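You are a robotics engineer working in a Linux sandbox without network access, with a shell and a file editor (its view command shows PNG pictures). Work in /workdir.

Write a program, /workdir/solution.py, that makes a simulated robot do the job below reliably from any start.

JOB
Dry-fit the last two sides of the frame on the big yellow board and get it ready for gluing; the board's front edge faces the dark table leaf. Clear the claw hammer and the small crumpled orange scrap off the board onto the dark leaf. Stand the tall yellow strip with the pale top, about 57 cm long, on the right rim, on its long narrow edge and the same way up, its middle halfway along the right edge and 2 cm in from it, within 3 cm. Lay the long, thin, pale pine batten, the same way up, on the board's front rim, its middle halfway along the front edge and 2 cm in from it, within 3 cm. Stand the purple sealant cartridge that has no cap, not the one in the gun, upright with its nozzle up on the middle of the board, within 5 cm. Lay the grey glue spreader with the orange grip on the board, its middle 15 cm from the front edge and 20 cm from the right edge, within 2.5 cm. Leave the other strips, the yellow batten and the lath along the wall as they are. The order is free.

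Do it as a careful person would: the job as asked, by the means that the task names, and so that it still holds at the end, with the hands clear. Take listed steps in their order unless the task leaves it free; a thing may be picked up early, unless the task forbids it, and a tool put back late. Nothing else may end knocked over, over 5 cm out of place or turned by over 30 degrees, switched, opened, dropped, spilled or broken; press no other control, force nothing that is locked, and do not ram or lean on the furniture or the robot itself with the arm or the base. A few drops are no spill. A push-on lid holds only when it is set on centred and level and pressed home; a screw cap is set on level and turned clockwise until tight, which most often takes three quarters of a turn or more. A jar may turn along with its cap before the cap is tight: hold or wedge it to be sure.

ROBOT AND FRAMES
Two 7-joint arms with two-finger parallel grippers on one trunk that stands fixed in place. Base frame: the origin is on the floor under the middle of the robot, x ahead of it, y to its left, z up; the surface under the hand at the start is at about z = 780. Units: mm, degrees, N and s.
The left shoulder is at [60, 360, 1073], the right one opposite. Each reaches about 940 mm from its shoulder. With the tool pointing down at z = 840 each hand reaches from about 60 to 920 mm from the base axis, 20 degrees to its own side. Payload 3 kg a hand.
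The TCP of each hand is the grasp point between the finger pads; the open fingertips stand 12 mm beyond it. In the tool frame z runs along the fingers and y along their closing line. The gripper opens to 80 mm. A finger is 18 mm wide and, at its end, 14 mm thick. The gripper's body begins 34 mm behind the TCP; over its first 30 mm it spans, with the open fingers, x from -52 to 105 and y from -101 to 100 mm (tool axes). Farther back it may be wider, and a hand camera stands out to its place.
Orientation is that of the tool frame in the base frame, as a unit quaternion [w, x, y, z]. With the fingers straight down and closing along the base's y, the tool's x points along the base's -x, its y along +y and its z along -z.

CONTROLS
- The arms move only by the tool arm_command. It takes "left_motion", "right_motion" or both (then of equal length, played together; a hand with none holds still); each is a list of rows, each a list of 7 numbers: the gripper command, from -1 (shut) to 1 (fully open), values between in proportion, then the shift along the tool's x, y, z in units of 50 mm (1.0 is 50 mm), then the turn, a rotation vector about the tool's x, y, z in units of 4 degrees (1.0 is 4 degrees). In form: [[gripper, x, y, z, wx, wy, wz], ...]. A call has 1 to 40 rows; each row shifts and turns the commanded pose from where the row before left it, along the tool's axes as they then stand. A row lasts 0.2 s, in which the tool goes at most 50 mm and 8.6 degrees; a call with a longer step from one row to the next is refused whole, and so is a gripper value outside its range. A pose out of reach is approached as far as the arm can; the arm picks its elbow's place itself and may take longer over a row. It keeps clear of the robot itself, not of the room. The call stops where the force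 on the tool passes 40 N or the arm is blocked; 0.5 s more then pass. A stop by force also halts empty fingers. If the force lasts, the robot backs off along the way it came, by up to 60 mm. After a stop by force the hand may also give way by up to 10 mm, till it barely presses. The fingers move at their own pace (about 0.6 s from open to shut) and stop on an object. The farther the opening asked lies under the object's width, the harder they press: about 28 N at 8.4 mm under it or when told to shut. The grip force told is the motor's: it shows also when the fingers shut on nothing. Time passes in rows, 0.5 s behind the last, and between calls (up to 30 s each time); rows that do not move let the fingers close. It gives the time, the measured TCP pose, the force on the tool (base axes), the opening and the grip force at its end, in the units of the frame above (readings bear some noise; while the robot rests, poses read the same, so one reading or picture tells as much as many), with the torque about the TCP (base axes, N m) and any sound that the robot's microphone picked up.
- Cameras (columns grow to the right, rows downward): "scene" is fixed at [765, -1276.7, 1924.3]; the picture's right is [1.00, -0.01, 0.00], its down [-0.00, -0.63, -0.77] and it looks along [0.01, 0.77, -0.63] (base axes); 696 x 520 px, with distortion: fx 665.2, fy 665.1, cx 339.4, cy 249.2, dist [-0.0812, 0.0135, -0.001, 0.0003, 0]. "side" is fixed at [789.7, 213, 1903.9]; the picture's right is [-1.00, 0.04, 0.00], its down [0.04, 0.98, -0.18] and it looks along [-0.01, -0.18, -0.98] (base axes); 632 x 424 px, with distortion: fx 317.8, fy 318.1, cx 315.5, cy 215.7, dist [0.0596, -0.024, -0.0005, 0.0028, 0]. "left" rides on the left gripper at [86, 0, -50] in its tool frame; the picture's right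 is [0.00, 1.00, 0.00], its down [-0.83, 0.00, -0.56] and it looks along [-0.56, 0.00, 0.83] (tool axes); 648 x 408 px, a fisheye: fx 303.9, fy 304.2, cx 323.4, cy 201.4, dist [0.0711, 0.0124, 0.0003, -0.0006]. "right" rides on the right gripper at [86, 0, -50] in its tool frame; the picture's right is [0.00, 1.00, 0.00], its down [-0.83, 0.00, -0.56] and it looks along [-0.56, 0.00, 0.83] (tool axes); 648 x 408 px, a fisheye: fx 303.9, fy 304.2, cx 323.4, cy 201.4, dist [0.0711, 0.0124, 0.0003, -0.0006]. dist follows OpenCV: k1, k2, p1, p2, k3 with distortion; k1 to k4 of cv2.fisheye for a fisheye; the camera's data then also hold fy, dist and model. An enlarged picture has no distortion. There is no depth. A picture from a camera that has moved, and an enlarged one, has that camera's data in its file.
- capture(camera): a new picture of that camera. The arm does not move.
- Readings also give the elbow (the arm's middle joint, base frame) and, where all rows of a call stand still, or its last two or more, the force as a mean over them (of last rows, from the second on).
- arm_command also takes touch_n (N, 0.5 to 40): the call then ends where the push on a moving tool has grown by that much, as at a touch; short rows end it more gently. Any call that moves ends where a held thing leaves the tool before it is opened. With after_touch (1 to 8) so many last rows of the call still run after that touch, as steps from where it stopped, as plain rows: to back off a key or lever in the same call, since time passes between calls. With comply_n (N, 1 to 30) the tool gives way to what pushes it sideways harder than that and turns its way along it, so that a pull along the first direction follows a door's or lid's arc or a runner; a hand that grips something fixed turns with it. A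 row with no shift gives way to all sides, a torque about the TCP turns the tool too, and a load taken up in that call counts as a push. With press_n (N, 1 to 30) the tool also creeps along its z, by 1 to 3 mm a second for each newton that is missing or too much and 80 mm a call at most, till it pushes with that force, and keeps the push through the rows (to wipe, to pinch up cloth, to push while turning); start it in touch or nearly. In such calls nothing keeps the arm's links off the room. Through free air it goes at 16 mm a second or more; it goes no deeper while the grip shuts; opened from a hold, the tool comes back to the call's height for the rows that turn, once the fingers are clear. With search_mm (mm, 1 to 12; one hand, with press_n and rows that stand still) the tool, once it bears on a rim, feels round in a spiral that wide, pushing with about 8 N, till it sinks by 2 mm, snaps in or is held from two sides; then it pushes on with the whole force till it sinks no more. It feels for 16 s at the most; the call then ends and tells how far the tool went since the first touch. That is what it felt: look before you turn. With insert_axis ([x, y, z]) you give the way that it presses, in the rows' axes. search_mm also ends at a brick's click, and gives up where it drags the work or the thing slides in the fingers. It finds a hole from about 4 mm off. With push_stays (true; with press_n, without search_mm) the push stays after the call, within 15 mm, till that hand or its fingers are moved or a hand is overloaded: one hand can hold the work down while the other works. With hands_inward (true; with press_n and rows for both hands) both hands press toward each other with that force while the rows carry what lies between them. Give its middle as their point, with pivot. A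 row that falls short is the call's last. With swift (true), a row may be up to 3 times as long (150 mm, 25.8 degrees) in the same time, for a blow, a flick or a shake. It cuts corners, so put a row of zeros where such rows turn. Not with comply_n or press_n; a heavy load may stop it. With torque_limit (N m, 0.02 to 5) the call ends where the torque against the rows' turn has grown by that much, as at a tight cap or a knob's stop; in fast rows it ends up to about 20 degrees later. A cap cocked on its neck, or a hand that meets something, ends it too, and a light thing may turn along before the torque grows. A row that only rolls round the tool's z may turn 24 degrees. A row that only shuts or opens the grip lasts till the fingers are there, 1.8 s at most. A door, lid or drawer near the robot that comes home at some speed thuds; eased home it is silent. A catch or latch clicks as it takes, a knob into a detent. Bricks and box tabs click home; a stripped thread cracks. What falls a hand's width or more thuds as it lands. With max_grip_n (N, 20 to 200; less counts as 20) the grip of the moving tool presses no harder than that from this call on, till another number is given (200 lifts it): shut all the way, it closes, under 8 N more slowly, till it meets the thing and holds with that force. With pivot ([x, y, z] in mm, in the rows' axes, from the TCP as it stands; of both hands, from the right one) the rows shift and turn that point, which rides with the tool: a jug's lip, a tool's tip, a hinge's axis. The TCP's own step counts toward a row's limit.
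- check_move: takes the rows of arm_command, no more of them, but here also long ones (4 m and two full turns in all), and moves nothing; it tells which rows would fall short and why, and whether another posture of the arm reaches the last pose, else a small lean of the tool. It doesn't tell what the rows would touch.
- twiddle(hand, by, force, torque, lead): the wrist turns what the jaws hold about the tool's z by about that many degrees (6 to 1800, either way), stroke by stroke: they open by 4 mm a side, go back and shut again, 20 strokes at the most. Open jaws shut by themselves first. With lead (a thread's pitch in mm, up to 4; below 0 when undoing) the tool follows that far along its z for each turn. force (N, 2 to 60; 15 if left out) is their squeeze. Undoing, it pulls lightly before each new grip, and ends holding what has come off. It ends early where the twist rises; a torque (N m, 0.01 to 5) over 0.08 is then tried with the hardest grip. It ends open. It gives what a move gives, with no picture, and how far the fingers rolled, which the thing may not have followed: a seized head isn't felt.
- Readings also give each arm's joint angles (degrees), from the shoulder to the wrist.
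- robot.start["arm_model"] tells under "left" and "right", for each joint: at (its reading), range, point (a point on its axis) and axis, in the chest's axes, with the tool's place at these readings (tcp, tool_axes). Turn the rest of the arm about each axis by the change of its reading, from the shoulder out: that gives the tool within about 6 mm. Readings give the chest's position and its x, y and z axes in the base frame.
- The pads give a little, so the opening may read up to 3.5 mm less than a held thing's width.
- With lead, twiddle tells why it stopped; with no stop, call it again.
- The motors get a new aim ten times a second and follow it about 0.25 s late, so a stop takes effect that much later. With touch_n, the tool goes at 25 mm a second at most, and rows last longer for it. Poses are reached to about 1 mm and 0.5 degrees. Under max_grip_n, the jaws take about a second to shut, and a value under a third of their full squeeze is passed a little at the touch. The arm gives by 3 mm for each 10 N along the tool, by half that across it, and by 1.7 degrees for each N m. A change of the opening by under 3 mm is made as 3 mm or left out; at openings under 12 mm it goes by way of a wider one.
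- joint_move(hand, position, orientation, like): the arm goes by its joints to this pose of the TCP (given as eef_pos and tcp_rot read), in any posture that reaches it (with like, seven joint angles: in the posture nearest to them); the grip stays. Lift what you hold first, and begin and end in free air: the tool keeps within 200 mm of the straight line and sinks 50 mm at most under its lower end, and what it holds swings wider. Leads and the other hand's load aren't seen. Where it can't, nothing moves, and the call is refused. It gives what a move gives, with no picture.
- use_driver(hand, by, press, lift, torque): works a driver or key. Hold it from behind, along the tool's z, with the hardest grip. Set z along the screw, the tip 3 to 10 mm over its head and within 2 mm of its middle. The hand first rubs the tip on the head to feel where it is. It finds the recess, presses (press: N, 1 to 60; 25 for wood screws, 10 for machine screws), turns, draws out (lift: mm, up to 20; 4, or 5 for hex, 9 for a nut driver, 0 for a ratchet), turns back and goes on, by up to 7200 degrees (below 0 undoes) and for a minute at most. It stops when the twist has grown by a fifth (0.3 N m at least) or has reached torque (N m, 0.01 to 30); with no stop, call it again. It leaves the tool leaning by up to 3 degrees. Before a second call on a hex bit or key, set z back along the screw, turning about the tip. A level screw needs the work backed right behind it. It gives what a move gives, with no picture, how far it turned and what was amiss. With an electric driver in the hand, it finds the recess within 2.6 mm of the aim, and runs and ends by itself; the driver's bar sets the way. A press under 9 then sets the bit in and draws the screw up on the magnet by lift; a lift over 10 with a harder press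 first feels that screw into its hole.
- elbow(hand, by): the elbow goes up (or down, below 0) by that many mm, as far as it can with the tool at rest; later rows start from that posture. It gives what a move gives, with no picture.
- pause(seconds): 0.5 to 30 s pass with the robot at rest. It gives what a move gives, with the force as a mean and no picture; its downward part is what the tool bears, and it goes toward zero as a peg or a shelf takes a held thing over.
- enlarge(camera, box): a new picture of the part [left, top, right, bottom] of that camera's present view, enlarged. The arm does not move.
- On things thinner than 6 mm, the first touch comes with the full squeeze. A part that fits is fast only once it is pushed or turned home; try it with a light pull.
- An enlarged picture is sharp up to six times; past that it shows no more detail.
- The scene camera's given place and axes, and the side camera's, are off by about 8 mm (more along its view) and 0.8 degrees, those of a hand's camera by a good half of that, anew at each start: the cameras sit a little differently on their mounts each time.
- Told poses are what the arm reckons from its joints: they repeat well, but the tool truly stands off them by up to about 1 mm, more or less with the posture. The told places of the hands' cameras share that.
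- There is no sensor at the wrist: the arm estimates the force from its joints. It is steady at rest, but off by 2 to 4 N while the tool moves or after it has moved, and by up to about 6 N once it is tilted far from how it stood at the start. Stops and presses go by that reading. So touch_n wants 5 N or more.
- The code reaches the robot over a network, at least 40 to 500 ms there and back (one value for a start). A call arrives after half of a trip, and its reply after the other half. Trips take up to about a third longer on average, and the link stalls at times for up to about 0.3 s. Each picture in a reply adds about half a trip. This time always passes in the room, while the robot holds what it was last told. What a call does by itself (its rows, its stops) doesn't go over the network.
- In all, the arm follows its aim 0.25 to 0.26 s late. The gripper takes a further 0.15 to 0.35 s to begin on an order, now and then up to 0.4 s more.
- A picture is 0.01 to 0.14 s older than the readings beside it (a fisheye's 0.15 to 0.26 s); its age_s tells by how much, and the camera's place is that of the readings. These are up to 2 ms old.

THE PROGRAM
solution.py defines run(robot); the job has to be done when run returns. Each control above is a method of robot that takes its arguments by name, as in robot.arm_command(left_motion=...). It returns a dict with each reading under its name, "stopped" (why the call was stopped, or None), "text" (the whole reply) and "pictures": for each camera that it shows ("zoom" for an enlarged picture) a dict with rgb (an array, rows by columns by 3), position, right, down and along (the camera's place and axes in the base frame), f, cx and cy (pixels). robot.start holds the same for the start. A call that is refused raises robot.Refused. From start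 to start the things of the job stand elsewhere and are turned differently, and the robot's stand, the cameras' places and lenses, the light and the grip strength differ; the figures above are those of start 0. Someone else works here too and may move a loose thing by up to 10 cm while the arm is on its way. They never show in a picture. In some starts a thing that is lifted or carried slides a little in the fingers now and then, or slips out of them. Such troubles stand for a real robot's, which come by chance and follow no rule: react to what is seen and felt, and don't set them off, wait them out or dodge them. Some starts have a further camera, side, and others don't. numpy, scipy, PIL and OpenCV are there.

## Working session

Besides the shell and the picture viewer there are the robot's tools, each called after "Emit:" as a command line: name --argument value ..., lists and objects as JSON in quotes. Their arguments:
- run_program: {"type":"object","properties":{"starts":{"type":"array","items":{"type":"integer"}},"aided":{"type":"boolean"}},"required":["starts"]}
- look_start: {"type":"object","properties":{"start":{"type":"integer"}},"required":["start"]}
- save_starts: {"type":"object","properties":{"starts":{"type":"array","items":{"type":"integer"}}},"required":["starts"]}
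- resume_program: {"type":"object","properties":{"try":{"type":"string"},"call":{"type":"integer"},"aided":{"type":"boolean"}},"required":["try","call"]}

Start 0 reads:
time_s: 0.0
left_eef_pos: [576.6, 281.1, 1059.5]
left_tcp_rot: [0.0, 0.0, 1.0, 0.0]
left_contact_force: [0.0, 0.0, 0.0]
left_ft_torque: [0.0, 0.0, 0.0]
left_width: 79.9
left_grip_force: 0.0
left_joint angles: [4.1, -3.5, 4.5, 124.5, 0.3, 59.0, 8.5]
left_elbow: [121.9, 348.8, 1393.0]
right_eef_pos: [649.6, -244.9, 1104.8]
right_tcp_rot: [0.0, 0.0, 1.0, 0.0]
right_contact_force: [0.0, 0.0, 0.0]
right_ft_torque: [0.0, 0.0, 0.0]
right_width: 79.9
right_grip_force: 0.0
right_joint angles: [6.4, 7.9, 4.9, 103.4, -0.7, 68.7, 11.5]
right_elbow: [183.2, -338.9, 1374.9]
chest position: [-0.1, -0.0, 1072.9]
chest axes: [[1.0, 0.0, 0.0], [0.0, 1.0, 0.0], [0.0, 0.0, 1.0]]
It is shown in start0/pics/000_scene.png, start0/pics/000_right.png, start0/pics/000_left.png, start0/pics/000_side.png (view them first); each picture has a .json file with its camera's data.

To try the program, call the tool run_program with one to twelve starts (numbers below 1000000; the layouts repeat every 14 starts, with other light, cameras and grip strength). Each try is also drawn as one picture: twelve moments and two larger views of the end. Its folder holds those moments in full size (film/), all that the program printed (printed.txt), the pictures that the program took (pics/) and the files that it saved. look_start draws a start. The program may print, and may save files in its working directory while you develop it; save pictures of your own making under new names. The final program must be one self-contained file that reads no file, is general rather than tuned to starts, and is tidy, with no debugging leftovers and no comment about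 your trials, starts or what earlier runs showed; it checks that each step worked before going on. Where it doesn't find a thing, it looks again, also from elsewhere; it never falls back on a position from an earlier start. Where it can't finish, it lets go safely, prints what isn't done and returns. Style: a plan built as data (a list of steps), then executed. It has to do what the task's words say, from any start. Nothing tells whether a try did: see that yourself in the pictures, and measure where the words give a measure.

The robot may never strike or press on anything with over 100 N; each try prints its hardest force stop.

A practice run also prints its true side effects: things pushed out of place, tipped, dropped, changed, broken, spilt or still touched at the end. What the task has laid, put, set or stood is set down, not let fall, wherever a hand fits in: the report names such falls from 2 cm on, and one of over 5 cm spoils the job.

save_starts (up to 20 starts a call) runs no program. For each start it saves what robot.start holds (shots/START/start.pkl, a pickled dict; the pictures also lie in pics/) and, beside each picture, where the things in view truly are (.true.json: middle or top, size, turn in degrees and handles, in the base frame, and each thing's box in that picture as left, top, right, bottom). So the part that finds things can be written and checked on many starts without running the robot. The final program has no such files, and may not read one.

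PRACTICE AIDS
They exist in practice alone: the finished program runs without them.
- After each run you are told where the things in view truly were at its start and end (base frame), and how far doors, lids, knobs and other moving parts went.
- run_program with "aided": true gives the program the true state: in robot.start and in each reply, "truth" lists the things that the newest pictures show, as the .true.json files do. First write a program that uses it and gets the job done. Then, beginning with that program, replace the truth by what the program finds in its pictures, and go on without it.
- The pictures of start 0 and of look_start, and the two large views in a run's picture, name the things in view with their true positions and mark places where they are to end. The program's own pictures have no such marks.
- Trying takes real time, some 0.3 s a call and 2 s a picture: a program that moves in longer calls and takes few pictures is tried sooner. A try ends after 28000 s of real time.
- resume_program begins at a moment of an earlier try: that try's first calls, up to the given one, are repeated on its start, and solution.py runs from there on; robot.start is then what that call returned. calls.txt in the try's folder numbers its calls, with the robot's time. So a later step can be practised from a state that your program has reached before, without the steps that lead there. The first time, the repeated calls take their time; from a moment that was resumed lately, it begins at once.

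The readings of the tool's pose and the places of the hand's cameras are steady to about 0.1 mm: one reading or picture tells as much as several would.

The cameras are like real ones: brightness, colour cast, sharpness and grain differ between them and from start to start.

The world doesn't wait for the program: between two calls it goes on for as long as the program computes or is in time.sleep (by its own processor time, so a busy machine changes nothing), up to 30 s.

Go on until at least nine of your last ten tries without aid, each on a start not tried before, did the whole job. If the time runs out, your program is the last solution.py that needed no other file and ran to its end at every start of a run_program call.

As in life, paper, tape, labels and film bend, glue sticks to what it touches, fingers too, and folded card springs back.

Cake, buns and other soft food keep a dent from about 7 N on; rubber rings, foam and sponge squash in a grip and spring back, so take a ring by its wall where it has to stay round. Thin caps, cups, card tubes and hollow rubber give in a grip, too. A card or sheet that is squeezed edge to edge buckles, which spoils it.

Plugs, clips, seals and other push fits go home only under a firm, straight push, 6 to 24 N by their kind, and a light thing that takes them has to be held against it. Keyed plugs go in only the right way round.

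```bash
cd /workdir; ls -laR . | head -50; for f in start0/pics/*.json; do echo $f; cat $f; echo; done; nproc; free -g; python3 -V; python3 -c "import numpy, scipy, cv2, PIL; print(numpy.__version__, scipy.__version__, cv2.__version__, PIL.__version__)"; pip list 2>/dev/null
```

```text
.:
total 16
drwxr-xr-x  4 agent agent 4096 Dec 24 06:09 .
drwxr-xr-x 22 root  root  4096 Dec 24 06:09 ..
drwxr-xr-x  2 agent agent 4096 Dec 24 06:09 pics
drwxr-xr-x  3 agent agent 4096 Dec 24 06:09 start0

./pics:
total 8
drwxr-xr-x 2 agent agent 4096 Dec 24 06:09 .
drwxr-xr-x 4 agent agent 4096 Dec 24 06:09 ..

./start0:
total 12
drwxr-xr-x 3 agent agent 4096 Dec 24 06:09 .
drwxr-xr-x 4 agent agent 4096 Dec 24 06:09 ..
drwxr-xr-x 2 agent agent 4096 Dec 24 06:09 pics

./start0/pics:
total 1568
drwxr-xr-x 2 agent agent   4096 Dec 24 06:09 .
drwxr-xr-x 3 agent agent   4096 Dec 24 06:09 ..
-rw-r--r-- 1 agent agent    270 Jan  1  1970 000_left.json
-rw-r--r-- 1 agent agent 379339 Jan  1  1970 000_left.png
-rw-r--r-- 1 agent agent    272 Jan  1  1970 000_right.json
-rw-r--r-- 1 agent agent 359406 Jan  1  1970 000_right.png
-rw-r--r-- 1 agent agent    272 Jan  1  1970 000_scene.json
-rw-r--r-- 1 agent agent 471690 Jan  1  1970 000_scene.png
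-rw-r--r-- 1 agent agent    274 Jan  1  1970 000_side.json
-rw-r--r-- 1 agent agent 361539 Jan  1  1970 000_side.png
start0/pics/000_left.json
{"position": [491.3, 280.9, 1110.2], "right": [0.0016, 1.0, -0.0001], "down": [0.8269, -0.0012, 0.5623], "along": [0.5623, -0.001, -0.8269], "f": 303.9, "cx": 323.4, "cy": 201.4, "fy": 304.2, "dist": [0.0711, 0.0124, 0.0003, -0.0006], "model": "fisheye", "age_s": 0.218}
start0/pics/000_right.json
{"position": [563.3, -245.2, 1154.5], "right": [0.0015, 1.0, -0.0001], "down": [0.8273, -0.0011, 0.5619], "along": [0.5619, -0.0008, -0.8273], "f": 303.9, "cx": 323.4, "cy": 201.4, "fy": 304.2, "dist": [0.0711, 0.0124, 0.0003, -0.0006], "model": "fisheye", "age_s": 0.201}
start0/pics/000_scene.json
{"position": [765.0, -1276.7, 1924.3], "right": [1.0, -0.0077, 0.0], "down": [-0.0049, -0.6338, -0.7735], "along": [0.006, 0.7734, -0.6338], "f": 665.2, "cx": 339.4, "cy": 249.2, "fy": 665.1, "dist": [-0.0812, 0.0135, -0.001, 0.0003, 0], "model": "radial", "age_s": 0.024}
start0/pics/000_side.json
{"position": [789.7, 213.0, 1903.9], "right": [-0.9992, 0.0402, 0.0], "down": [0.0395, 0.9825, -0.1819], "along": [-0.0073, -0.1818, -0.9833], "f": 317.8, "cx": 315.5, "cy": 215.7, "fy": 318.1, "dist": [0.0596, -0.024, -0.0005, 0.0028, 0], "model": "radial", "age_s": 0.035}
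2
               total        used        free      shared  buff/cache   available
Mem:               3           0           3           0           0           3
Swap:              0           0           0
Python 3.13.15
2.3.5 1.16.1 4.12.0 12.3.0
```

View /workdir/start0/pics/000_scene.png

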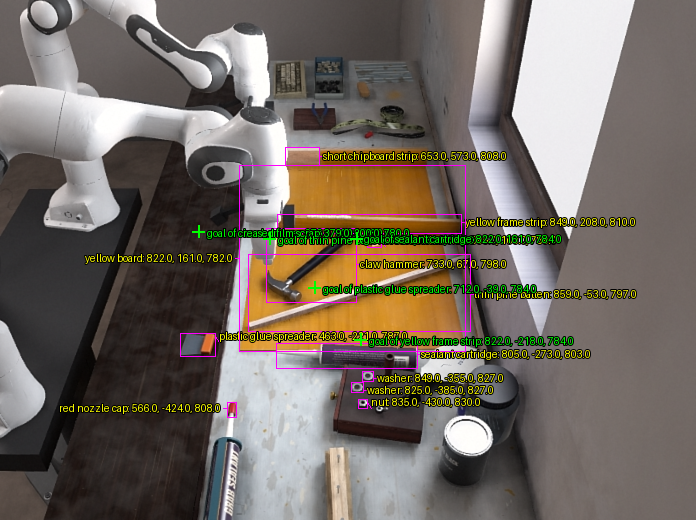

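View /workdir/start0/pics/000_side.png

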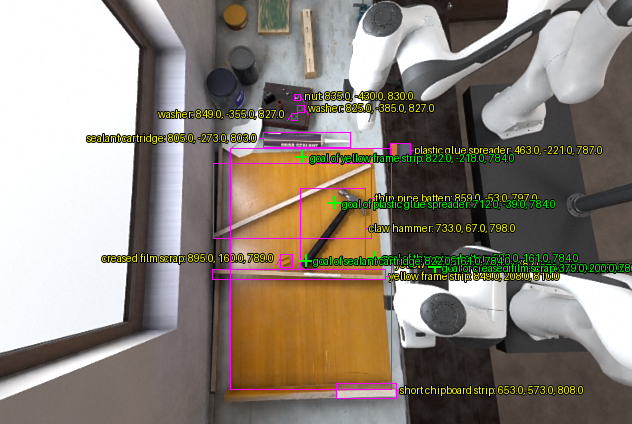

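View /workdir/start0/pics/000_left.png

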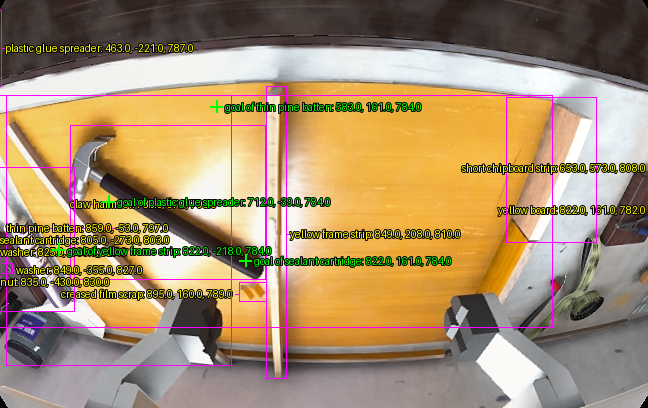

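View /workdir/start0/pics/000_right.png

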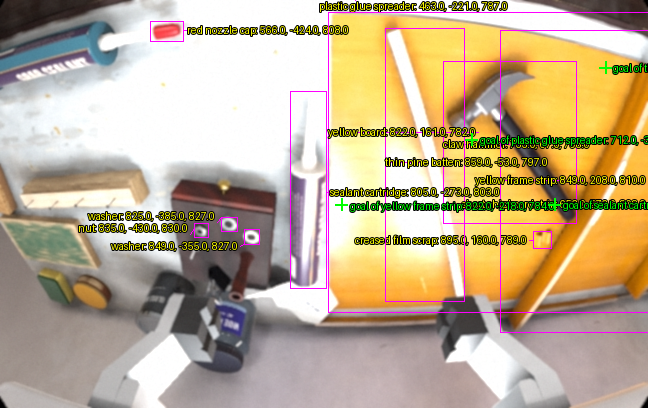

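Emit:
save_starts --starts '[0,1,2,3,4,5,6,7,8,9,10,11,12,13]'

```text
shots/0: start.pkl, pics/000_scene.true.json, pics/000_right.true.json, pics/000_left.true.json, pics/000_side.true.json
shots/1: start.pkl, pics/000_scene.true.json, pics/000_right.true.json, pics/000_left.true.json, pics/000_side.true.json
shots/2: start.pkl, pics/000_scene.true.json, pics/000_right.true.json, pics/000_left.true.json, pics/000_side.true.json
shots/3: start.pkl, pics/000_scene.true.json, pics/000_right.true.json, pics/000_left.true.json, pics/000_side.true.json
shots/4: start.pkl, pics/000_scene.true.json, pics/000_right.true.json, pics/000_left.true.json, pics/000_side.true.json
shots/5: start.pkl, pics/000_scene.true.json, pics/000_right.true.json, pics/000_left.true.json, pics/000_side.true.json
shots/6: start.pkl, pics/000_scene.true.json, pics/000_right.true.json, pics/000_left.true.json, pics/000_side.true.json
shots/7: start.pkl, pics/000_scene.true.json, pics/000_right.true.json, pics/000_left.true.json, pics/000_side.true.json
shots/8: start.pkl, pics/000_scene.true.json, pics/000_right.true.json, pics/000_left.true.json, pics/000_side.true.json
shots/9: start.pkl, pics/000_scene.true.json, pics/000_right.true.json, pics/000_left.true.json, pics/000_side.true.json
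shots/10: start.pkl, pics/000_scene.true.json, pics/000_right.true.json, pics/000_left.true.json, pics/000_side.true.json
shots/11: start.pkl, pics/000_scene.true.json, pics/000_right.true.json, pics/000_left.true.json, pics/000_side.true.json
shots/12: start.pkl, pics/000_scene.true.json, pics/000_right.true.json, pics/000_left.true.json, pics/000_side.true.json
shots/13: start.pkl, pics/000_scene.true.json, pics/000_right.true.json, pics/000_left.true.json, pics/000_side.true.json
```

```bash
cd /workdir; ls -R shots/0; cat shots/0/pics/000_scene.true.json; echo; python3 -c "
import pickle
s=pickle.load(open('shots/0/start.pkl','rb'))
for k,v in s.items():
    if k=='pictures':
        for c,p in v.items(): print(c,{a:(b if a!='rgb' else b.shape) for a,b in p.items()})
    else: print(k,':',v)
"
```

```text
shots/0:
pics
start.pkl

shots/0/pics:
000_left.json
000_left.png
000_left.true.json
000_right.json
000_right.png
000_right.true.json
000_scene.json
000_scene.png
000_scene.true.json
000_side.json
000_side.png
000_side.true.json
{"time_s": 0.0, "things": [{"name": "claw hammer", "centre": [733.0, 67.0, 798.0], "size": [310.0, 124.0, 28.0], "yaw": -129.0, "tilt": 1, "foot_top_z": [781.0, 814.0], "box": [266, 228, 356, 302]}, {"name": "dark table leaf", "top": [379.0, 200.0, 780.0], "size": [2240.0, 257.0], "yaw": -90.0}, {"name": "creased film scrap", "centre": [895.0, 160.0, 789.0], "corners": [[915.0, 147.0, 784.0], [902.0, 183.0, 784.0], [875.0, 173.0, 784.0], [888.0, 137.0, 784.0]], "top_z": 794.0, "own_corners": [[875.0, 173.0, 784.0], [888.0, 137.0, 784.0], [915.0, 147.0, 784.0], [902.0, 183.0, 784.0]], "lies_open": 0.82, "box": [367, 235, 381, 247]}, {"name": "yellow frame strip", "centre": [849.0, 208.0, 810.0], "size": [570.0, 13.0, 40.0], "yaw": 176.0, "tilt":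 1, "foot_top_z": [784.0, 836.0], "box": [277, 214, 461, 233]}, {"name": "right rim strip on the yellow board", "top": [822.0, -218.0, 784.0], "size": [40.0, 520.0], "yaw": -90.0}, {"name": "thin pine batten", "centre": [859.0, -53.0, 797.0], "size": [610.0, 15.0, 14.0], "yaw": -157.0, "tilt": 1, "foot_top_z": [784.0, 810.0], "box": [248, 254, 470, 331]}, {"name": "front rim on the yellow board", "top": [583.0, 161.0, 784.0], "size": [800.0, 40.0], "yaw": -90.0}, {"name": "sealant cartridge", "centre": [805.0, -273.0, 803.0], "size": [47.0, 47.0, 315.0], "yaw": -94.0, "tilt": 90, "foot_top_z": [774.0, 831.0], "box": [276, 343, 417, 368]}, {"name": "yellow board", "top": [822.0, 161.0, 784.0], "size": [760.0, 490.0], "yaw": -90.0}, {"name": "plastic glue spreader", "centre": [463.0, -221.0, 787.0], "size": [69.0, 70.0, 14.0], "yaw": -95.0, "tilt": 0, "foot_top_z": [780.0, 794.0], "box": [180, 333, 215, 356]}, {"name": "red nozzle cap", "centre": [566.0, -424.0, 808.0], "size": [17.0, 17.0, 31.0], "yaw": -180.0, "tilt": 90, "foot_top_z": [798.0, 818.0], "box": [227, 402, 236, 417]}, {"name": "washer", "centre": [825.0, -385.0, 827.0], "size": [24.0, 24.0, 3.0], "yaw": -90.0, "tilt": 0, "foot_top_z": [826.0, 829.0], "box": [351, 382, 363, 392]}, {"name": "washer", "centre": [849.0, -355.0, 827.0], "size": [24.0, 24.0, 3.0], "yaw": -90.0, "tilt": 0, "foot_top_z": [826.0, 829.0], "box": [362, 371, 373, 381]}, {"name": "nut", "centre": [835.0, -430.0, 830.0], "size": [19.0, 16.0, 8.0], "yaw": -70.0, "tilt": 0, "foot_top_z": [826.0, 834.0], "box": [358, 399, 367, 408]}, {"name": "yellow board", "centre": [822.0, 161.0, 782.0], "size": [801.0, 523.0, 4.0], "yaw": -90.0, "tilt": 0, "foot_top_z": [780.0, 784.0], "box": [239, 165, 465, 351]}, {"name": "short chipboard strip", "centre":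 [653.0, 573.0, 808.0], "size": [178.0, 19.0, 56.0], "yaw": 180.0, "tilt": 0, "foot_top_z": [780.0, 836.0], "box": [285, 147, 319, 165]}]}
stopped : None
text : time_s: 0.0
left_eef_pos: [576.6, 281.1, 1059.5]
left_tcp_rot: [0.0, 0.0, 1.0, 0.0]
left_contact_force: [0.0, 0.0, 0.0]
left_ft_torque: [0.0, 0.0, 0.0]
left_width: 79.9
left_grip_force: 0.0
left_joint angles: [4.1, -3.5, 4.5, 124.5, 0.3, 59.0, 8.5]
left_elbow: [121.9, 348.8, 1393.0]
right_eef_pos: [649.6, -244.9, 1104.8]
right_tcp_rot: [0.0, 0.0, 1.0, 0.0]
right_contact_force: [0.0, 0.0, 0.0]
right_ft_torque: [0.0, 0.0, 0.0]
right_width: 79.9
right_grip_force: 0.0
right_joint angles: [6.4, 7.9, 4.9, 103.4, -0.7, 68.7, 11.5]
right_elbow: [183.2, -338.9, 1374.9]
chest position: [-0.1, -0.0, 1072.9]
chest axes: [[1.0, 0.0, 0.0], [0.0, 1.0, 0.0], [0.0, 0.0, 1.0]]
time_s : 0.0
left_eef_pos : [576.6, 281.1, 1059.5]
left_tcp_rot : [0.0, 0.0, 1.0, 0.0]
left_contact_force : [0.0, 0.0, 0.0]
left_ft_torque : [0.0, 0.0, 0.0]
left_width : 79.9
left_grip_force : 0.0
left_joint angles : [4.1, -3.5, 4.5, 124.5, 0.3, 59.0, 8.5]
left_elbow : [121.9, 348.8, 1393.0]
right_eef_pos : [649.6, -244.9, 1104.8]
right_tcp_rot : [0.0, 0.0, 1.0, 0.0]
right_contact_force : [0.0, 0.0, 0.0]
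right_ft_torque : [0.0, 0.0, 0.0]
right_width : 79.9
right_grip_force : 0.0
right_joint angles : [6.4, 7.9, 4.9, 103.4, -0.7, 68.7, 11.5]
right_elbow : [183.2, -338.9, 1374.9]
chest position : [-0.1, -0.0, 1072.9]
chest axes : [[1.0, 0.0, 0.0], [0.0, 1.0, 0.0], [0.0, 0.0, 1.0]]
scene {'position': array([  765. , -1276.7,  1924.3]), 'right': array([ 1.    , -0.0077,  0.    ]), 'down': array([-0.0049, -0.6338, -0.7735]), 'along': array([ 0.006 ,  0.7734, -0.6338]), 'f': 665.2, 'cx': 339.4, 'cy': 249.2, 'fy': 665.1, 'dist': array([-0.0812,  0.0135, -0.001 ,  0.0003,  0.    ]), 'model': 'radial', 'age_s': 0.024, 'rgb': (520, 696, 3)}
right {'position': array([ 563.3, -245.2, 1154.5]), 'right': array([ 1.5e-03,  1.0e+00, -1.0e-04]), 'down': array([ 0.8273, -0.0011,  0.5619]), 'along': array([ 5.619e-01, -8.000e-04, -8.273e-01]), 'f': 303.9, 'cx': 323.4, 'cy': 201.4, 'fy': 304.2, 'dist': array([ 0.0711,  0.0124,  0.0003, -0.0006]), 'model': 'fisheye', 'age_s': 0.201, 'rgb': (408, 648, 3)}
left {'position': array([ 491.3,  280.9, 1110.2]), 'right': array([ 1.6e-03,  1.0e+00, -1.0e-04]), 'down': array([ 0.8269, -0.0012,  0.5623]), 'along': array([ 0.5623, -0.001 , -0.8269]), 'f': 303.9, 'cx': 323.4, 'cy': 201.4, 'fy': 304.2, 'dist': array([ 0.0711,  0.0124,  0.0003, -0.0006]), 'model': 'fisheye', 'age_s': 0.218, 'rgb': (408, 648, 3)}
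side {'position': array([ 789.7,  213. , 1903.9]), 'right': array([-0.9992,  0.0402,  0.    ]), 'down': array([ 0.0395,  0.9825, -0.1819]), 'along': array([-0.0073, -0.1818, -0.9833]), 'f': 317.8, 'cx': 315.5, 'cy': 215.7, 'fy': 318.1, 'dist': array([ 0.0596, -0.024 , -0.0005,  0.0028,  0.    ]), 'model': 'radial', 'age_s': 0.035, 'rgb': (424, 632, 3)}
arm_model : {'left': {'at': [4.14, -3.53, 4.51, 124.49, 0.31, 59.01, 8.47], 'range': [[-164.0, 164.0], [-99.0, 99.0], [-164.0, 164.0], [6.0, 174.0], [-164.0, 164.0], [-33.0, 179.0], [-209.0, 119.0]], 'point': [[60.0, 360.0, 0.0], [60.0, 360.0, 0.0], [40.6, 361.4, 315.4], [122.0, 349.0, 320.5], [489.6, 293.7, 193.6], [489.6, 293.7, 193.6], [576.7, 280.8, 86.6]], 'axis': [[0.0, 0.0, -1.0], [0.0722, 0.9974, 0.0], [0.0614, -0.0044, -0.9981], [0.1503, 0.9886, 0.0048], [-0.848, 0.1264, 0.5146], [0.1476, 0.9891, 0.0002], [-0.0003, -0.0001, 1.0]], 'slides': [False, False, False, False, False, False, False], 'tcp': [576.7, 280.8, -13.4], 'tool_axes': [[-1.0, 0.0003, -0.0003], [0.0003, 1.0, 0.0001], [0.0003, 0.0001, -1.0]]}, 'right': {'at': [6.44, 7.92, 4.86, 103.43, -0.71, 68.67, 11.52], 'range': [[-164.0, 164.0], [-99.0, 99.0], [-164.0, 164.0], [6.0, 174.0], [-164.0, 164.0], [-33.0, 179.0], [-209.0, 119.0]], 'point': [[60.0, -360.0, 0.0], [60.0, -360.0, 0.0], [103.3, -355.1, 313.0], [183.4, -339.0, 301.7], [563.5, -262.6, 238.9], [563.5, -262.6, 238.9], [649.7, -245.0, 131.9]], 'axis': [[0.0, 0.0, 1.0], [-0.1122, 0.9937, 0.0], [0.137, 0.0155, 0.9905], [-0.1952, 0.9807, 0.0117], [0.9128, 0.186, -0.3637], [-0.1997, 0.9799, 0.0001], [0.0001, 0.0001, -1.0]], 'slides': [False, False, False, False, False, False, False], 'tcp': [649.8, -245.0, 31.9], 'tool_axes': [[-1.0, 0.0001, -0.0001], [0.0001, 1.0, 0.0001], [0.0001, 0.0001, -1.0]]}}
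```

```bash
cd /workdir; mkdir -p dev view; cat > dev/truth.py <<'E'
import json,glob,pickle
def truth(s):
    T={}
    for f in sorted(glob.glob(f'/workdir/shots/{s}/pics/*.true.json')):
        for t in json.load(open(f))['things']:
            k=t['name']+('' if 'centre' in t else ':top')
            T.setdefault(k,t)
    return T
def start(s): return pickle.load(open(f'/workdir/shots/{s}/start.pkl','rb'))
if __name__=='__main__':
    for n in ['yellow board','dark table leaf:top','claw hammer','creased film scrap','yellow frame strip','thin pine batten','sealant cartridge','plastic glue spreader','short chipboard strip','red nozzle cap']:
        print(n)
        for s in range(14):
            t=truth(s).get(n)
            if t: print('  ',s,t.get('centre',t.get('top')),t.get('size'),t.get('yaw'),t.get('tilt'),t.get('foot_top_z'),t.get('top_z',''),t.get('lies_open',''))
            else: print('  ',s,None)
    names=set()
    for s in range(14):
        names|=set(truth(s))
        S=start(s); print(s,list(S['pictures']),S['left_eef_pos'],S['right_eef_pos'],S['chest position'],S['pictures']['scene']['position'],S['pictures']['scene']['rgb'].shape,S['pictures']['scene']['f'],S['pictures']['left']['rgb'].shape,S['pictures']['left']['f'],S['pictures']['left']['model'])
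    print(names)
E
python3 dev/truth.py
python3 - <<'E'
from PIL import Image
import glob
for cam in ['scene','left','right']:
  for part in (0,1):
    ims=[Image.open(f'/workdir/shots/{s}/pics/000_{cam}.png').convert('RGB').resize((640,480 if cam=='scene' else 400)) for s in range(part*7,part*7+7)]
    h=ims[0].size[1]
    M=Image.new('RGB',(640*3,h*3))
    for i,im in enumerate(ims): M.paste(im,((i%3)*640,(i//3)*h))
    M.save(f'/workdir/view/m_{cam}{part}.png')
E
```

```text
yellow board
   0 [822.0, 161.0, 782.0] [801.0, 523.0, 4.0] -90.0 0 [780.0, 784.0]  
   1 [873.0, 160.0, 782.0] [801.0, 523.0, 4.0] -90.0 0 [780.0, 784.0]  
   2 None
   3 None
   4 None
   5 None
   6 None
   7 None
   8 [823.0, 210.0, 782.0] [801.0, 523.0, 4.0] -90.0 0 [780.0, 784.0]  
   9 [773.0, 210.0, 782.0] [801.0, 523.0, 4.0] -90.0 0 [780.0, 784.0]  
   10 [773.0, 160.0, 782.0] [801.0, 523.0, 4.0] -90.0 0 [780.0, 784.0]  
   11 None
   12 None
   13 [823.0, 160.0, 782.0] [801.0, 523.0, 4.0] -90.0 0 [780.0, 784.0]  
dark table leaf:top
   0 [379.0, 200.0, 780.0] [2240.0, 257.0] -90.0 None None  
   1 [429.0, 200.0, 780.0] [2240.0, 257.0] -90.0 None None  
   2 [379.0, 300.0, 780.0] [2240.0, 257.0] -90.0 None None  
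   3 [329.0, 250.0, 780.0] [2240.0, 257.0] -90.0 None None  
   4 [329.0, 200.0, 780.0] [2240.0, 257.0] -90.0 None None  
   5 [379.0, 250.0, 780.0] [2240.0, 257.0] -90.0 None None  
   6 [379.0, 300.0, 780.0] [2240.0, 257.0] -90.0 None None  
   7 [429.0, 300.0, 780.0] [2240.0, 257.0] -90.0 None None  
   8 [379.0, 250.0, 780.0] [2240.0, 257.0] -90.0 None None  
   9 [329.0, 250.0, 780.0] [2240.0, 257.0] -90.0 None None  
   10 [329.0, 200.0, 780.0] [2240.0, 257.0] -90.0 None None  
   11 [328.0, 300.0, 780.0] [2240.0, 257.0] -90.0 None None  
   12 [378.0, 300.0, 780.0] [2240.0, 257.0] -90.0 None None  
   13 [379.0, 200.0, 780.0] [2240.0, 257.0] -90.0 None None  
claw hammer
   0 [733.0, 67.0, 798.0] [310.0, 124.0, 28.0] -129.0 1 [781.0, 814.0]  
   1 [783.0, 67.0, 798.0] [310.0, 124.0, 28.0] -129.0 1 [781.0, 814.0]  
   2 [733.0, 167.0, 798.0] [310.0, 124.0, 28.0] -129.0 1 [781.0, 814.0]  
   3 [683.0, 117.0, 798.0] [310.0, 124.0, 28.0] -129.0 1 [781.0, 814.0]  
   4 [683.0, 67.0, 798.0] [310.0, 124.0, 28.0] -129.0 1 [781.0, 814.0]  
   5 [733.0, 117.0, 798.0] [310.0, 124.0, 28.0] -129.0 1 [781.0, 814.0]  
   6 [733.0, 167.0, 798.0] [310.0, 124.0, 28.0] -129.0 1 [781.0, 814.0]  
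   7 [783.0, 167.0, 798.0] [310.0, 124.0, 28.0] -129.0 1 [781.0, 814.0]  
   8 [733.0, 117.0, 798.0] [310.0, 124.0, 28.0] -129.0 1 [781.0, 814.0]  
   9 [683.0, 117.0, 798.0] [310.0, 124.0, 28.0] -129.0 1 [781.0, 814.0]  
   10 [683.0, 67.0, 798.0] [310.0, 124.0, 28.0] -129.0 1 [781.0, 814.0]  
   11 [683.0, 167.0, 798.0] [310.0, 124.0, 28.0] -129.0 1 [781.0, 814.0]  
   12 [733.0, 167.0, 798.0] [310.0, 124.0, 28.0] -129.0 1 [781.0, 814.0]  
   13 [733.0, 67.0, 798.0] [310.0, 124.0, 28.0] -129.0 1 [781.0, 814.0]  
creased film scrap
   0 [895.0, 160.0, 789.0] None None None None 794.0 0.82
   1 [945.0, 160.0, 789.0] None None None None 794.0 0.82
   2 [895.0, 260.0, 789.0] None None None None 794.0 0.82
   3 [845.0, 210.0, 789.0] None None None None 794.0 0.82
   4 [845.0, 160.0, 789.0] None None None None 794.0 0.82
   5 [895.0, 210.0, 789.0] None None None None 794.0 0.82
   6 [895.0, 260.0, 789.0] None None None None 794.0 0.82
   7 [945.0, 260.0, 789.0] None None None None 794.0 0.82
   8 [895.0, 210.0, 789.0] None None None None 794.0 0.82
   9 [845.0, 210.0, 789.0] None None None None 794.0 0.82
   10 [845.0, 160.0, 789.0] None None None None 794.0 0.82
   11 [845.0, 260.0, 789.0] None None None None 794.0 0.82
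   12 [895.0, 260.0, 789.0] None None None None 794.0 0.82
   13 [895.0, 160.0, 789.0] None None None None 794.0 0.82
yellow frame strip
   0 [849.0, 208.0, 810.0] [570.0, 13.0, 40.0] 176.0 1 [784.0, 836.0]  
   1 [899.0, 208.0, 810.0] [570.0, 13.0, 40.0] 176.0 1 [784.0, 836.0]  
   2 [849.0, 308.0, 810.0] [570.0, 13.0, 40.0] 176.0 1 [784.0, 836.0]  
   3 [799.0, 258.0, 810.0] [570.0, 13.0, 40.0] 176.0 1 [784.0, 836.0]  
   4 [799.0, 208.0, 810.0] [570.0, 13.0, 40.0] 176.0 1 [784.0, 836.0]  
   5 [849.0, 258.0, 810.0] [570.0, 13.0, 40.0] 176.0 1 [784.0, 836.0]  
   6 [849.0, 308.0, 810.0] [570.0, 13.0, 40.0] 176.0 1 [784.0, 836.0]  
   7 [899.0, 308.0, 810.0] [570.0, 13.0, 40.0] 176.0 1 [784.0, 836.0]  
   8 [849.0, 258.0, 810.0] [570.0, 13.0, 40.0] 176.0 1 [784.0, 836.0]  
   9 [799.0, 258.0, 810.0] [570.0, 13.0, 40.0] 176.0 1 [784.0, 836.0]  
   10 [799.0, 208.0, 810.0] [570.0, 13.0, 40.0] 176.0 1 [784.0, 836.0]  
   11 [799.0, 308.0, 810.0] [570.0, 13.0, 40.0] 176.0 1 [784.0, 836.0]  
   12 [849.0, 308.0, 810.0] [570.0, 13.0, 40.0] 176.0 1 [784.0, 836.0]  
   13 [849.0, 208.0, 810.0] [570.0, 13.0, 40.0] 176.0 1 [784.0, 836.0]  
thin pine batten
   0 [859.0, -53.0, 797.0] [610.0, 15.0, 14.0] -157.0 1 [784.0, 810.0]  
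   1 [909.0, -53.0, 797.0] [610.0, 15.0, 14.0] -157.0 1 [784.0, 810.0]  
   2 [859.0, 47.0, 797.0] [610.0, 15.0, 14.0] -157.0 1 [784.0, 810.0]  
   3 [809.0, -3.0, 797.0] [610.0, 15.0, 14.0] -157.0 1 [784.0, 810.0]  
   4 [809.0, -53.0, 797.0] [610.0, 15.0, 14.0] -157.0 1 [784.0, 810.0]  
   5 [859.0, -3.0, 797.0] [610.0, 15.0, 14.0] -157.0 1 [784.0, 810.0]  
   6 [859.0, 47.0, 797.0] [610.0, 15.0, 14.0] -157.0 1 [784.0, 810.0]  
   7 [909.0, 47.0, 797.0] [610.0, 15.0, 14.0] -157.0 1 [784.0, 810.0]  
   8 [859.0, -3.0, 797.0] [610.0, 15.0, 14.0] -157.0 1 [784.0, 810.0]  
   9 [809.0, -3.0, 797.0] [610.0, 15.0, 14.0] -157.0 1 [784.0, 810.0]  
   10 [809.0, -53.0, 797.0] [610.0, 15.0, 14.0] -157.0 1 [784.0, 810.0]  
   11 [809.0, 47.0, 797.0] [610.0, 15.0, 14.0] -157.0 1 [784.0, 810.0]  
   12 [859.0, 47.0, 797.0] [610.0, 15.0, 14.0] -157.0 1 [784.0, 810.0]  
   13 [859.0, -53.0, 797.0] [610.0, 15.0, 14.0] -157.0 1 [784.0, 810.0]  
sealant cartridge
   0 [805.0, -273.0, 803.0] [47.0, 47.0, 315.0] -94.0 90 [774.0, 831.0]  
   1 [855.0, -273.0, 803.0] [47.0, 47.0, 315.0] -94.0 90 [774.0, 831.0]  
   2 [805.0, -173.0, 803.0] [47.0, 47.0, 315.0] -94.0 90 [774.0, 831.0]  
   3 [755.0, -223.0, 803.0] [47.0, 47.0, 315.0] -94.0 90 [774.0, 831.0]  
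   4 [755.0, -273.0, 803.0] [47.0, 47.0, 315.0] -94.0 90 [774.0, 831.0]  
   5 [805.0, -223.0, 803.0] [47.0, 47.0, 315.0] -94.0 90 [774.0, 831.0]  
   6 [805.0, -173.0, 803.0] [47.0, 47.0, 315.0] -94.0 90 [774.0, 831.0]  
   7 [855.0, -173.0, 803.0] [47.0, 47.0, 315.0] -94.0 90 [774.0, 831.0]  
   8 [805.0, -223.0, 803.0] [47.0, 47.0, 315.0] -94.0 90 [774.0, 831.0]  
   9 [755.0, -223.0, 803.0] [47.0, 47.0, 315.0] -94.0 90 [774.0, 831.0]  
   10 [755.0, -273.0, 803.0] [47.0, 47.0, 315.0] -94.0 90 [774.0, 831.0]  
   11 [755.0, -173.0, 803.0] [47.0, 47.0, 315.0] -94.0 90 [774.0, 831.0]  
   12 [805.0, -173.0, 803.0] [47.0, 47.0, 315.0] -94.0 90 [774.0, 831.0]  
   13 [805.0, -273.0, 803.0] [47.0, 47.0, 315.0] -94.0 90 [774.0, 831.0]  
plastic glue spreader
   0 [463.0, -221.0, 787.0] [69.0, 70.0, 14.0] -95.0 0 [780.0, 794.0]  
   1 [554.0, -191.0, 787.0] [69.0, 70.0, 14.0] -165.0 0 [780.0, 794.0]  
   2 [477.0, -219.0, 787.0] [69.0, 70.0, 14.0] -90.0 0 [780.0, 794.0]  
   3 [410.0, -108.0, 787.0] [69.0, 70.0, 14.0] -114.0 0 [780.0, 794.0]  
   4 [454.0, -293.0, 787.0] [69.0, 70.0, 14.0] 128.0 0 [780.0, 794.0]  
   5 [457.0, -128.0, 787.0] [69.0, 70.0, 14.0] 80.0 0 [780.0, 794.0]  
   6 [482.0, -96.0, 787.0] [69.0, 70.0, 14.0] 88.0 0 [780.0, 794.0]  
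   7 [493.0, -313.0, 787.0] [69.0, 70.0, 14.0] 67.0 0 [780.0, 794.0]  
   8 [476.0, -154.0, 787.0] [69.0, 70.0, 14.0] 95.0 0 [780.0, 794.0]  
   9 [454.0, -281.0, 787.0] [69.0, 70.0, 14.0] -67.0 0 [780.0, 794.0]  
   10 [429.0, -102.0, 787.0] [69.0, 70.0, 14.0] -81.0 0 [780.0, 794.0]  
   11 [417.0, -75.0, 787.0] [69.0, 70.0, 14.0] -44.0 0 [780.0, 794.0]  
   12 [440.0, -22.0, 787.0] [69.0, 70.0, 14.0] 176.0 0 [780.0, 794.0]  
   13 [441.0, -204.0, 787.0] [69.0, 70.0, 14.0] 49.0 0 [780.0, 794.0]  
short chipboard strip
   0 [653.0, 573.0, 808.0] [178.0, 19.0, 56.0] 180.0 0 [780.0, 836.0]  
   1 [703.0, 573.0, 808.0] [178.0, 19.0, 56.0] 180.0 0 [780.0, 836.0]  
   2 None
   3 None
   4 None
   5 None
   6 None
   7 None
   8 None
   9 None
   10 [603.0, 573.0, 808.0] [178.0, 19.0, 56.0] 180.0 0 [780.0, 836.0]  
   11 None
   12 None
   13 None
red nozzle cap
   0 [566.0, -424.0, 808.0] [17.0, 17.0, 31.0] -180.0 90 [798.0, 818.0]  
   1 [616.0, -424.0, 808.0] [17.0, 17.0, 31.0] -180.0 90 [798.0, 818.0]  
   2 [566.0, -324.0, 808.0] [17.0, 17.0, 31.0] -180.0 90 [798.0, 818.0]  
   3 [516.0, -374.0, 808.0] [17.0, 17.0, 31.0] -180.0 90 [798.0, 818.0]  
   4 [516.0, -424.0, 808.0] [17.0, 17.0, 31.0] -180.0 90 [798.0, 818.0]  
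   5 [566.0, -374.0, 808.0] [17.0, 17.0, 31.0] -180.0 90 [798.0, 818.0]  
   6 [566.0, -324.0, 808.0] [17.0, 17.0, 31.0] -180.0 90 [798.0, 818.0]  
   7 [616.0, -324.0, 808.0] [17.0, 17.0, 31.0] -180.0 90 [798.0, 818.0]  
   8 [566.0, -374.0, 808.0] [17.0, 17.0, 31.0] -180.0 90 [798.0, 818.0]  
   9 [516.0, -374.0, 808.0] [17.0, 17.0, 31.0] -180.0 90 [798.0, 818.0]  
   10 [516.0, -424.0, 808.0] [17.0, 17.0, 31.0] -180.0 90 [798.0, 818.0]  
   11 None
   12 [566.0, -324.0, 808.0] [17.0, 17.0, 31.0] -180.0 90 [798.0, 818.0]  
   13 [566.0, -424.0, 808.0] [17.0, 17.0, 31.0] -180.0 90 [798.0, 818.0]  
0 ['scene', 'right', 'left', 'side'] [576.6, 281.1, 1059.5] [649.6, -244.9, 1104.8] [-0.1, -0.0, 1072.9] [  765.  -1276.7  1924.3] (520, 696, 3) 665.2 (408, 648, 3) 303.9 fisheye
1 ['scene', 'right', 'left', 'side'] [615.6, 257.3, 1077.7] [526.2, -250.0, 1097.9] [0.0, 0.1, 1073.1] [1027.3 -464.1 1673.9] (520, 696, 3) 485.6 (408, 648, 3) 303.9 fisheye
2 ['scene', 'right', 'left', 'side'] [485.6, 317.3, 1070.5] [591.1, -208.5, 1103.9] [0.1, 0.0, 1073.1] [ 911.1  848.1 1710.1] (520, 696, 3) 490.7 (408, 648, 3) 303.9 fisheye
3 ['scene', 'right', 'left', 'side'] [450.1, 250.1, 1096.9] [589.5, -139.5, 1031.2] [0.0, 0.1, 1073.1] [ 948.6  674.7 1730.6] (520, 696, 3) 522.7 (408, 648, 3) 303.9 fisheye
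4 ['scene', 'right', 'left', 'side'] [498.6, 218.7, 1117.9] [579.3, -299.1, 1109.8] [0.1, -0.1, 1073.0] [ 281.9 1243.6 2181.7] (520, 696, 3) 665.2 (408, 648, 3) 303.9 fisheye
5 ['scene', 'right', 'left', 'side'] [556.9, 261.9, 1065.5] [631.0, -268.5, 1111.7] [-0.1, 0.1, 1073.1] [ 999.4  755.  1666.8] (520, 696, 3) 498.8 (408, 648, 3) 303.9 fisheye
6 ['scene', 'right', 'left', 'side'] [473.2, 244.1, 1067.2] [513.0, -120.1, 1058.8] [0.0, 0.0, 1073.1] [ 974.6 -808.7 1721.3] (520, 696, 3) 665.2 (408, 648, 3) 303.9 fisheye
7 ['scene', 'right', 'left', 'side'] [511.3, 319.8, 1099.3] [617.3, -123.6, 1023.6] [-0.1, -0.0, 1073.1] [ 838.4 1020.5 1564.9] (520, 696, 3) 665.2 (408, 648, 3) 303.9 fisheye
8 ['scene', 'right', 'left', 'side'] [582.7, 253.6, 1024.7] [533.7, -210.1, 1023.2] [-0.0, 0.1, 1072.9] [ 932.7 -579.8 1513.4] (520, 696, 3) 574.9 (408, 648, 3) 303.9 fisheye
9 ['scene', 'right', 'left', 'side'] [505.8, 279.6, 1067.4] [600.4, -197.6, 1106.5] [0.1, -0.0, 1073.0] [  804.3 -1029.2  1606.2] (520, 696, 3) 665.2 (408, 648, 3) 303.9 fisheye
10 ['scene', 'right', 'left', 'side'] [561.4, 272.3, 1082.8] [492.4, -251.3, 1022.8] [0.0, 0.0, 1072.9] [ 865.5 -554.1 1607.5] (520, 696, 3) 507.3 (408, 648, 3) 303.9 fisheye
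11 ['scene', 'right', 'left', 'side'] [563.3, 382.8, 1081.6] [663.4, -131.1, 1103.9] [-0.0, -0.1, 1072.8] [ 934.9 -885.9 1600.5] (520, 696, 3) 665.2 (408, 648, 3) 303.9 fisheye
12 ['scene', 'right', 'left', 'side'] [471.6, 241.1, 1079.0] [405.1, -61.5, 1099.1] [0.0, -0.2, 1073.1] [ 733.3 -487.2 1589.7] (520, 696, 3) 553.2 (408, 648, 3) 303.9 fisheye
13 ['scene', 'right', 'left', 'side'] [554.0, 241.0, 1076.6] [568.0, -221.1, 1071.6] [0.2, 0.1, 1073.2] [1099.7 -448.7 1653.6] (520, 696, 3) 484.9 (408, 648, 3) 303.9 fisheye
{'thin pine batten', 'washer', 'plastic glue spreader', 'left clip handle', 'short chipboard strip', 'dark table leaf:top', 'yellow frame strip', 'wing nut', 'creased film scrap', 'front rim on the yellow board:top', 'right rim strip on the yellow board:top', 'loaded sealant cartridge', 'red nozzle cap', 'claw hammer', 'desk stand drawer', 'nut', 'yellow board:top', 'yellow board', 'sealant cartridge'}
```

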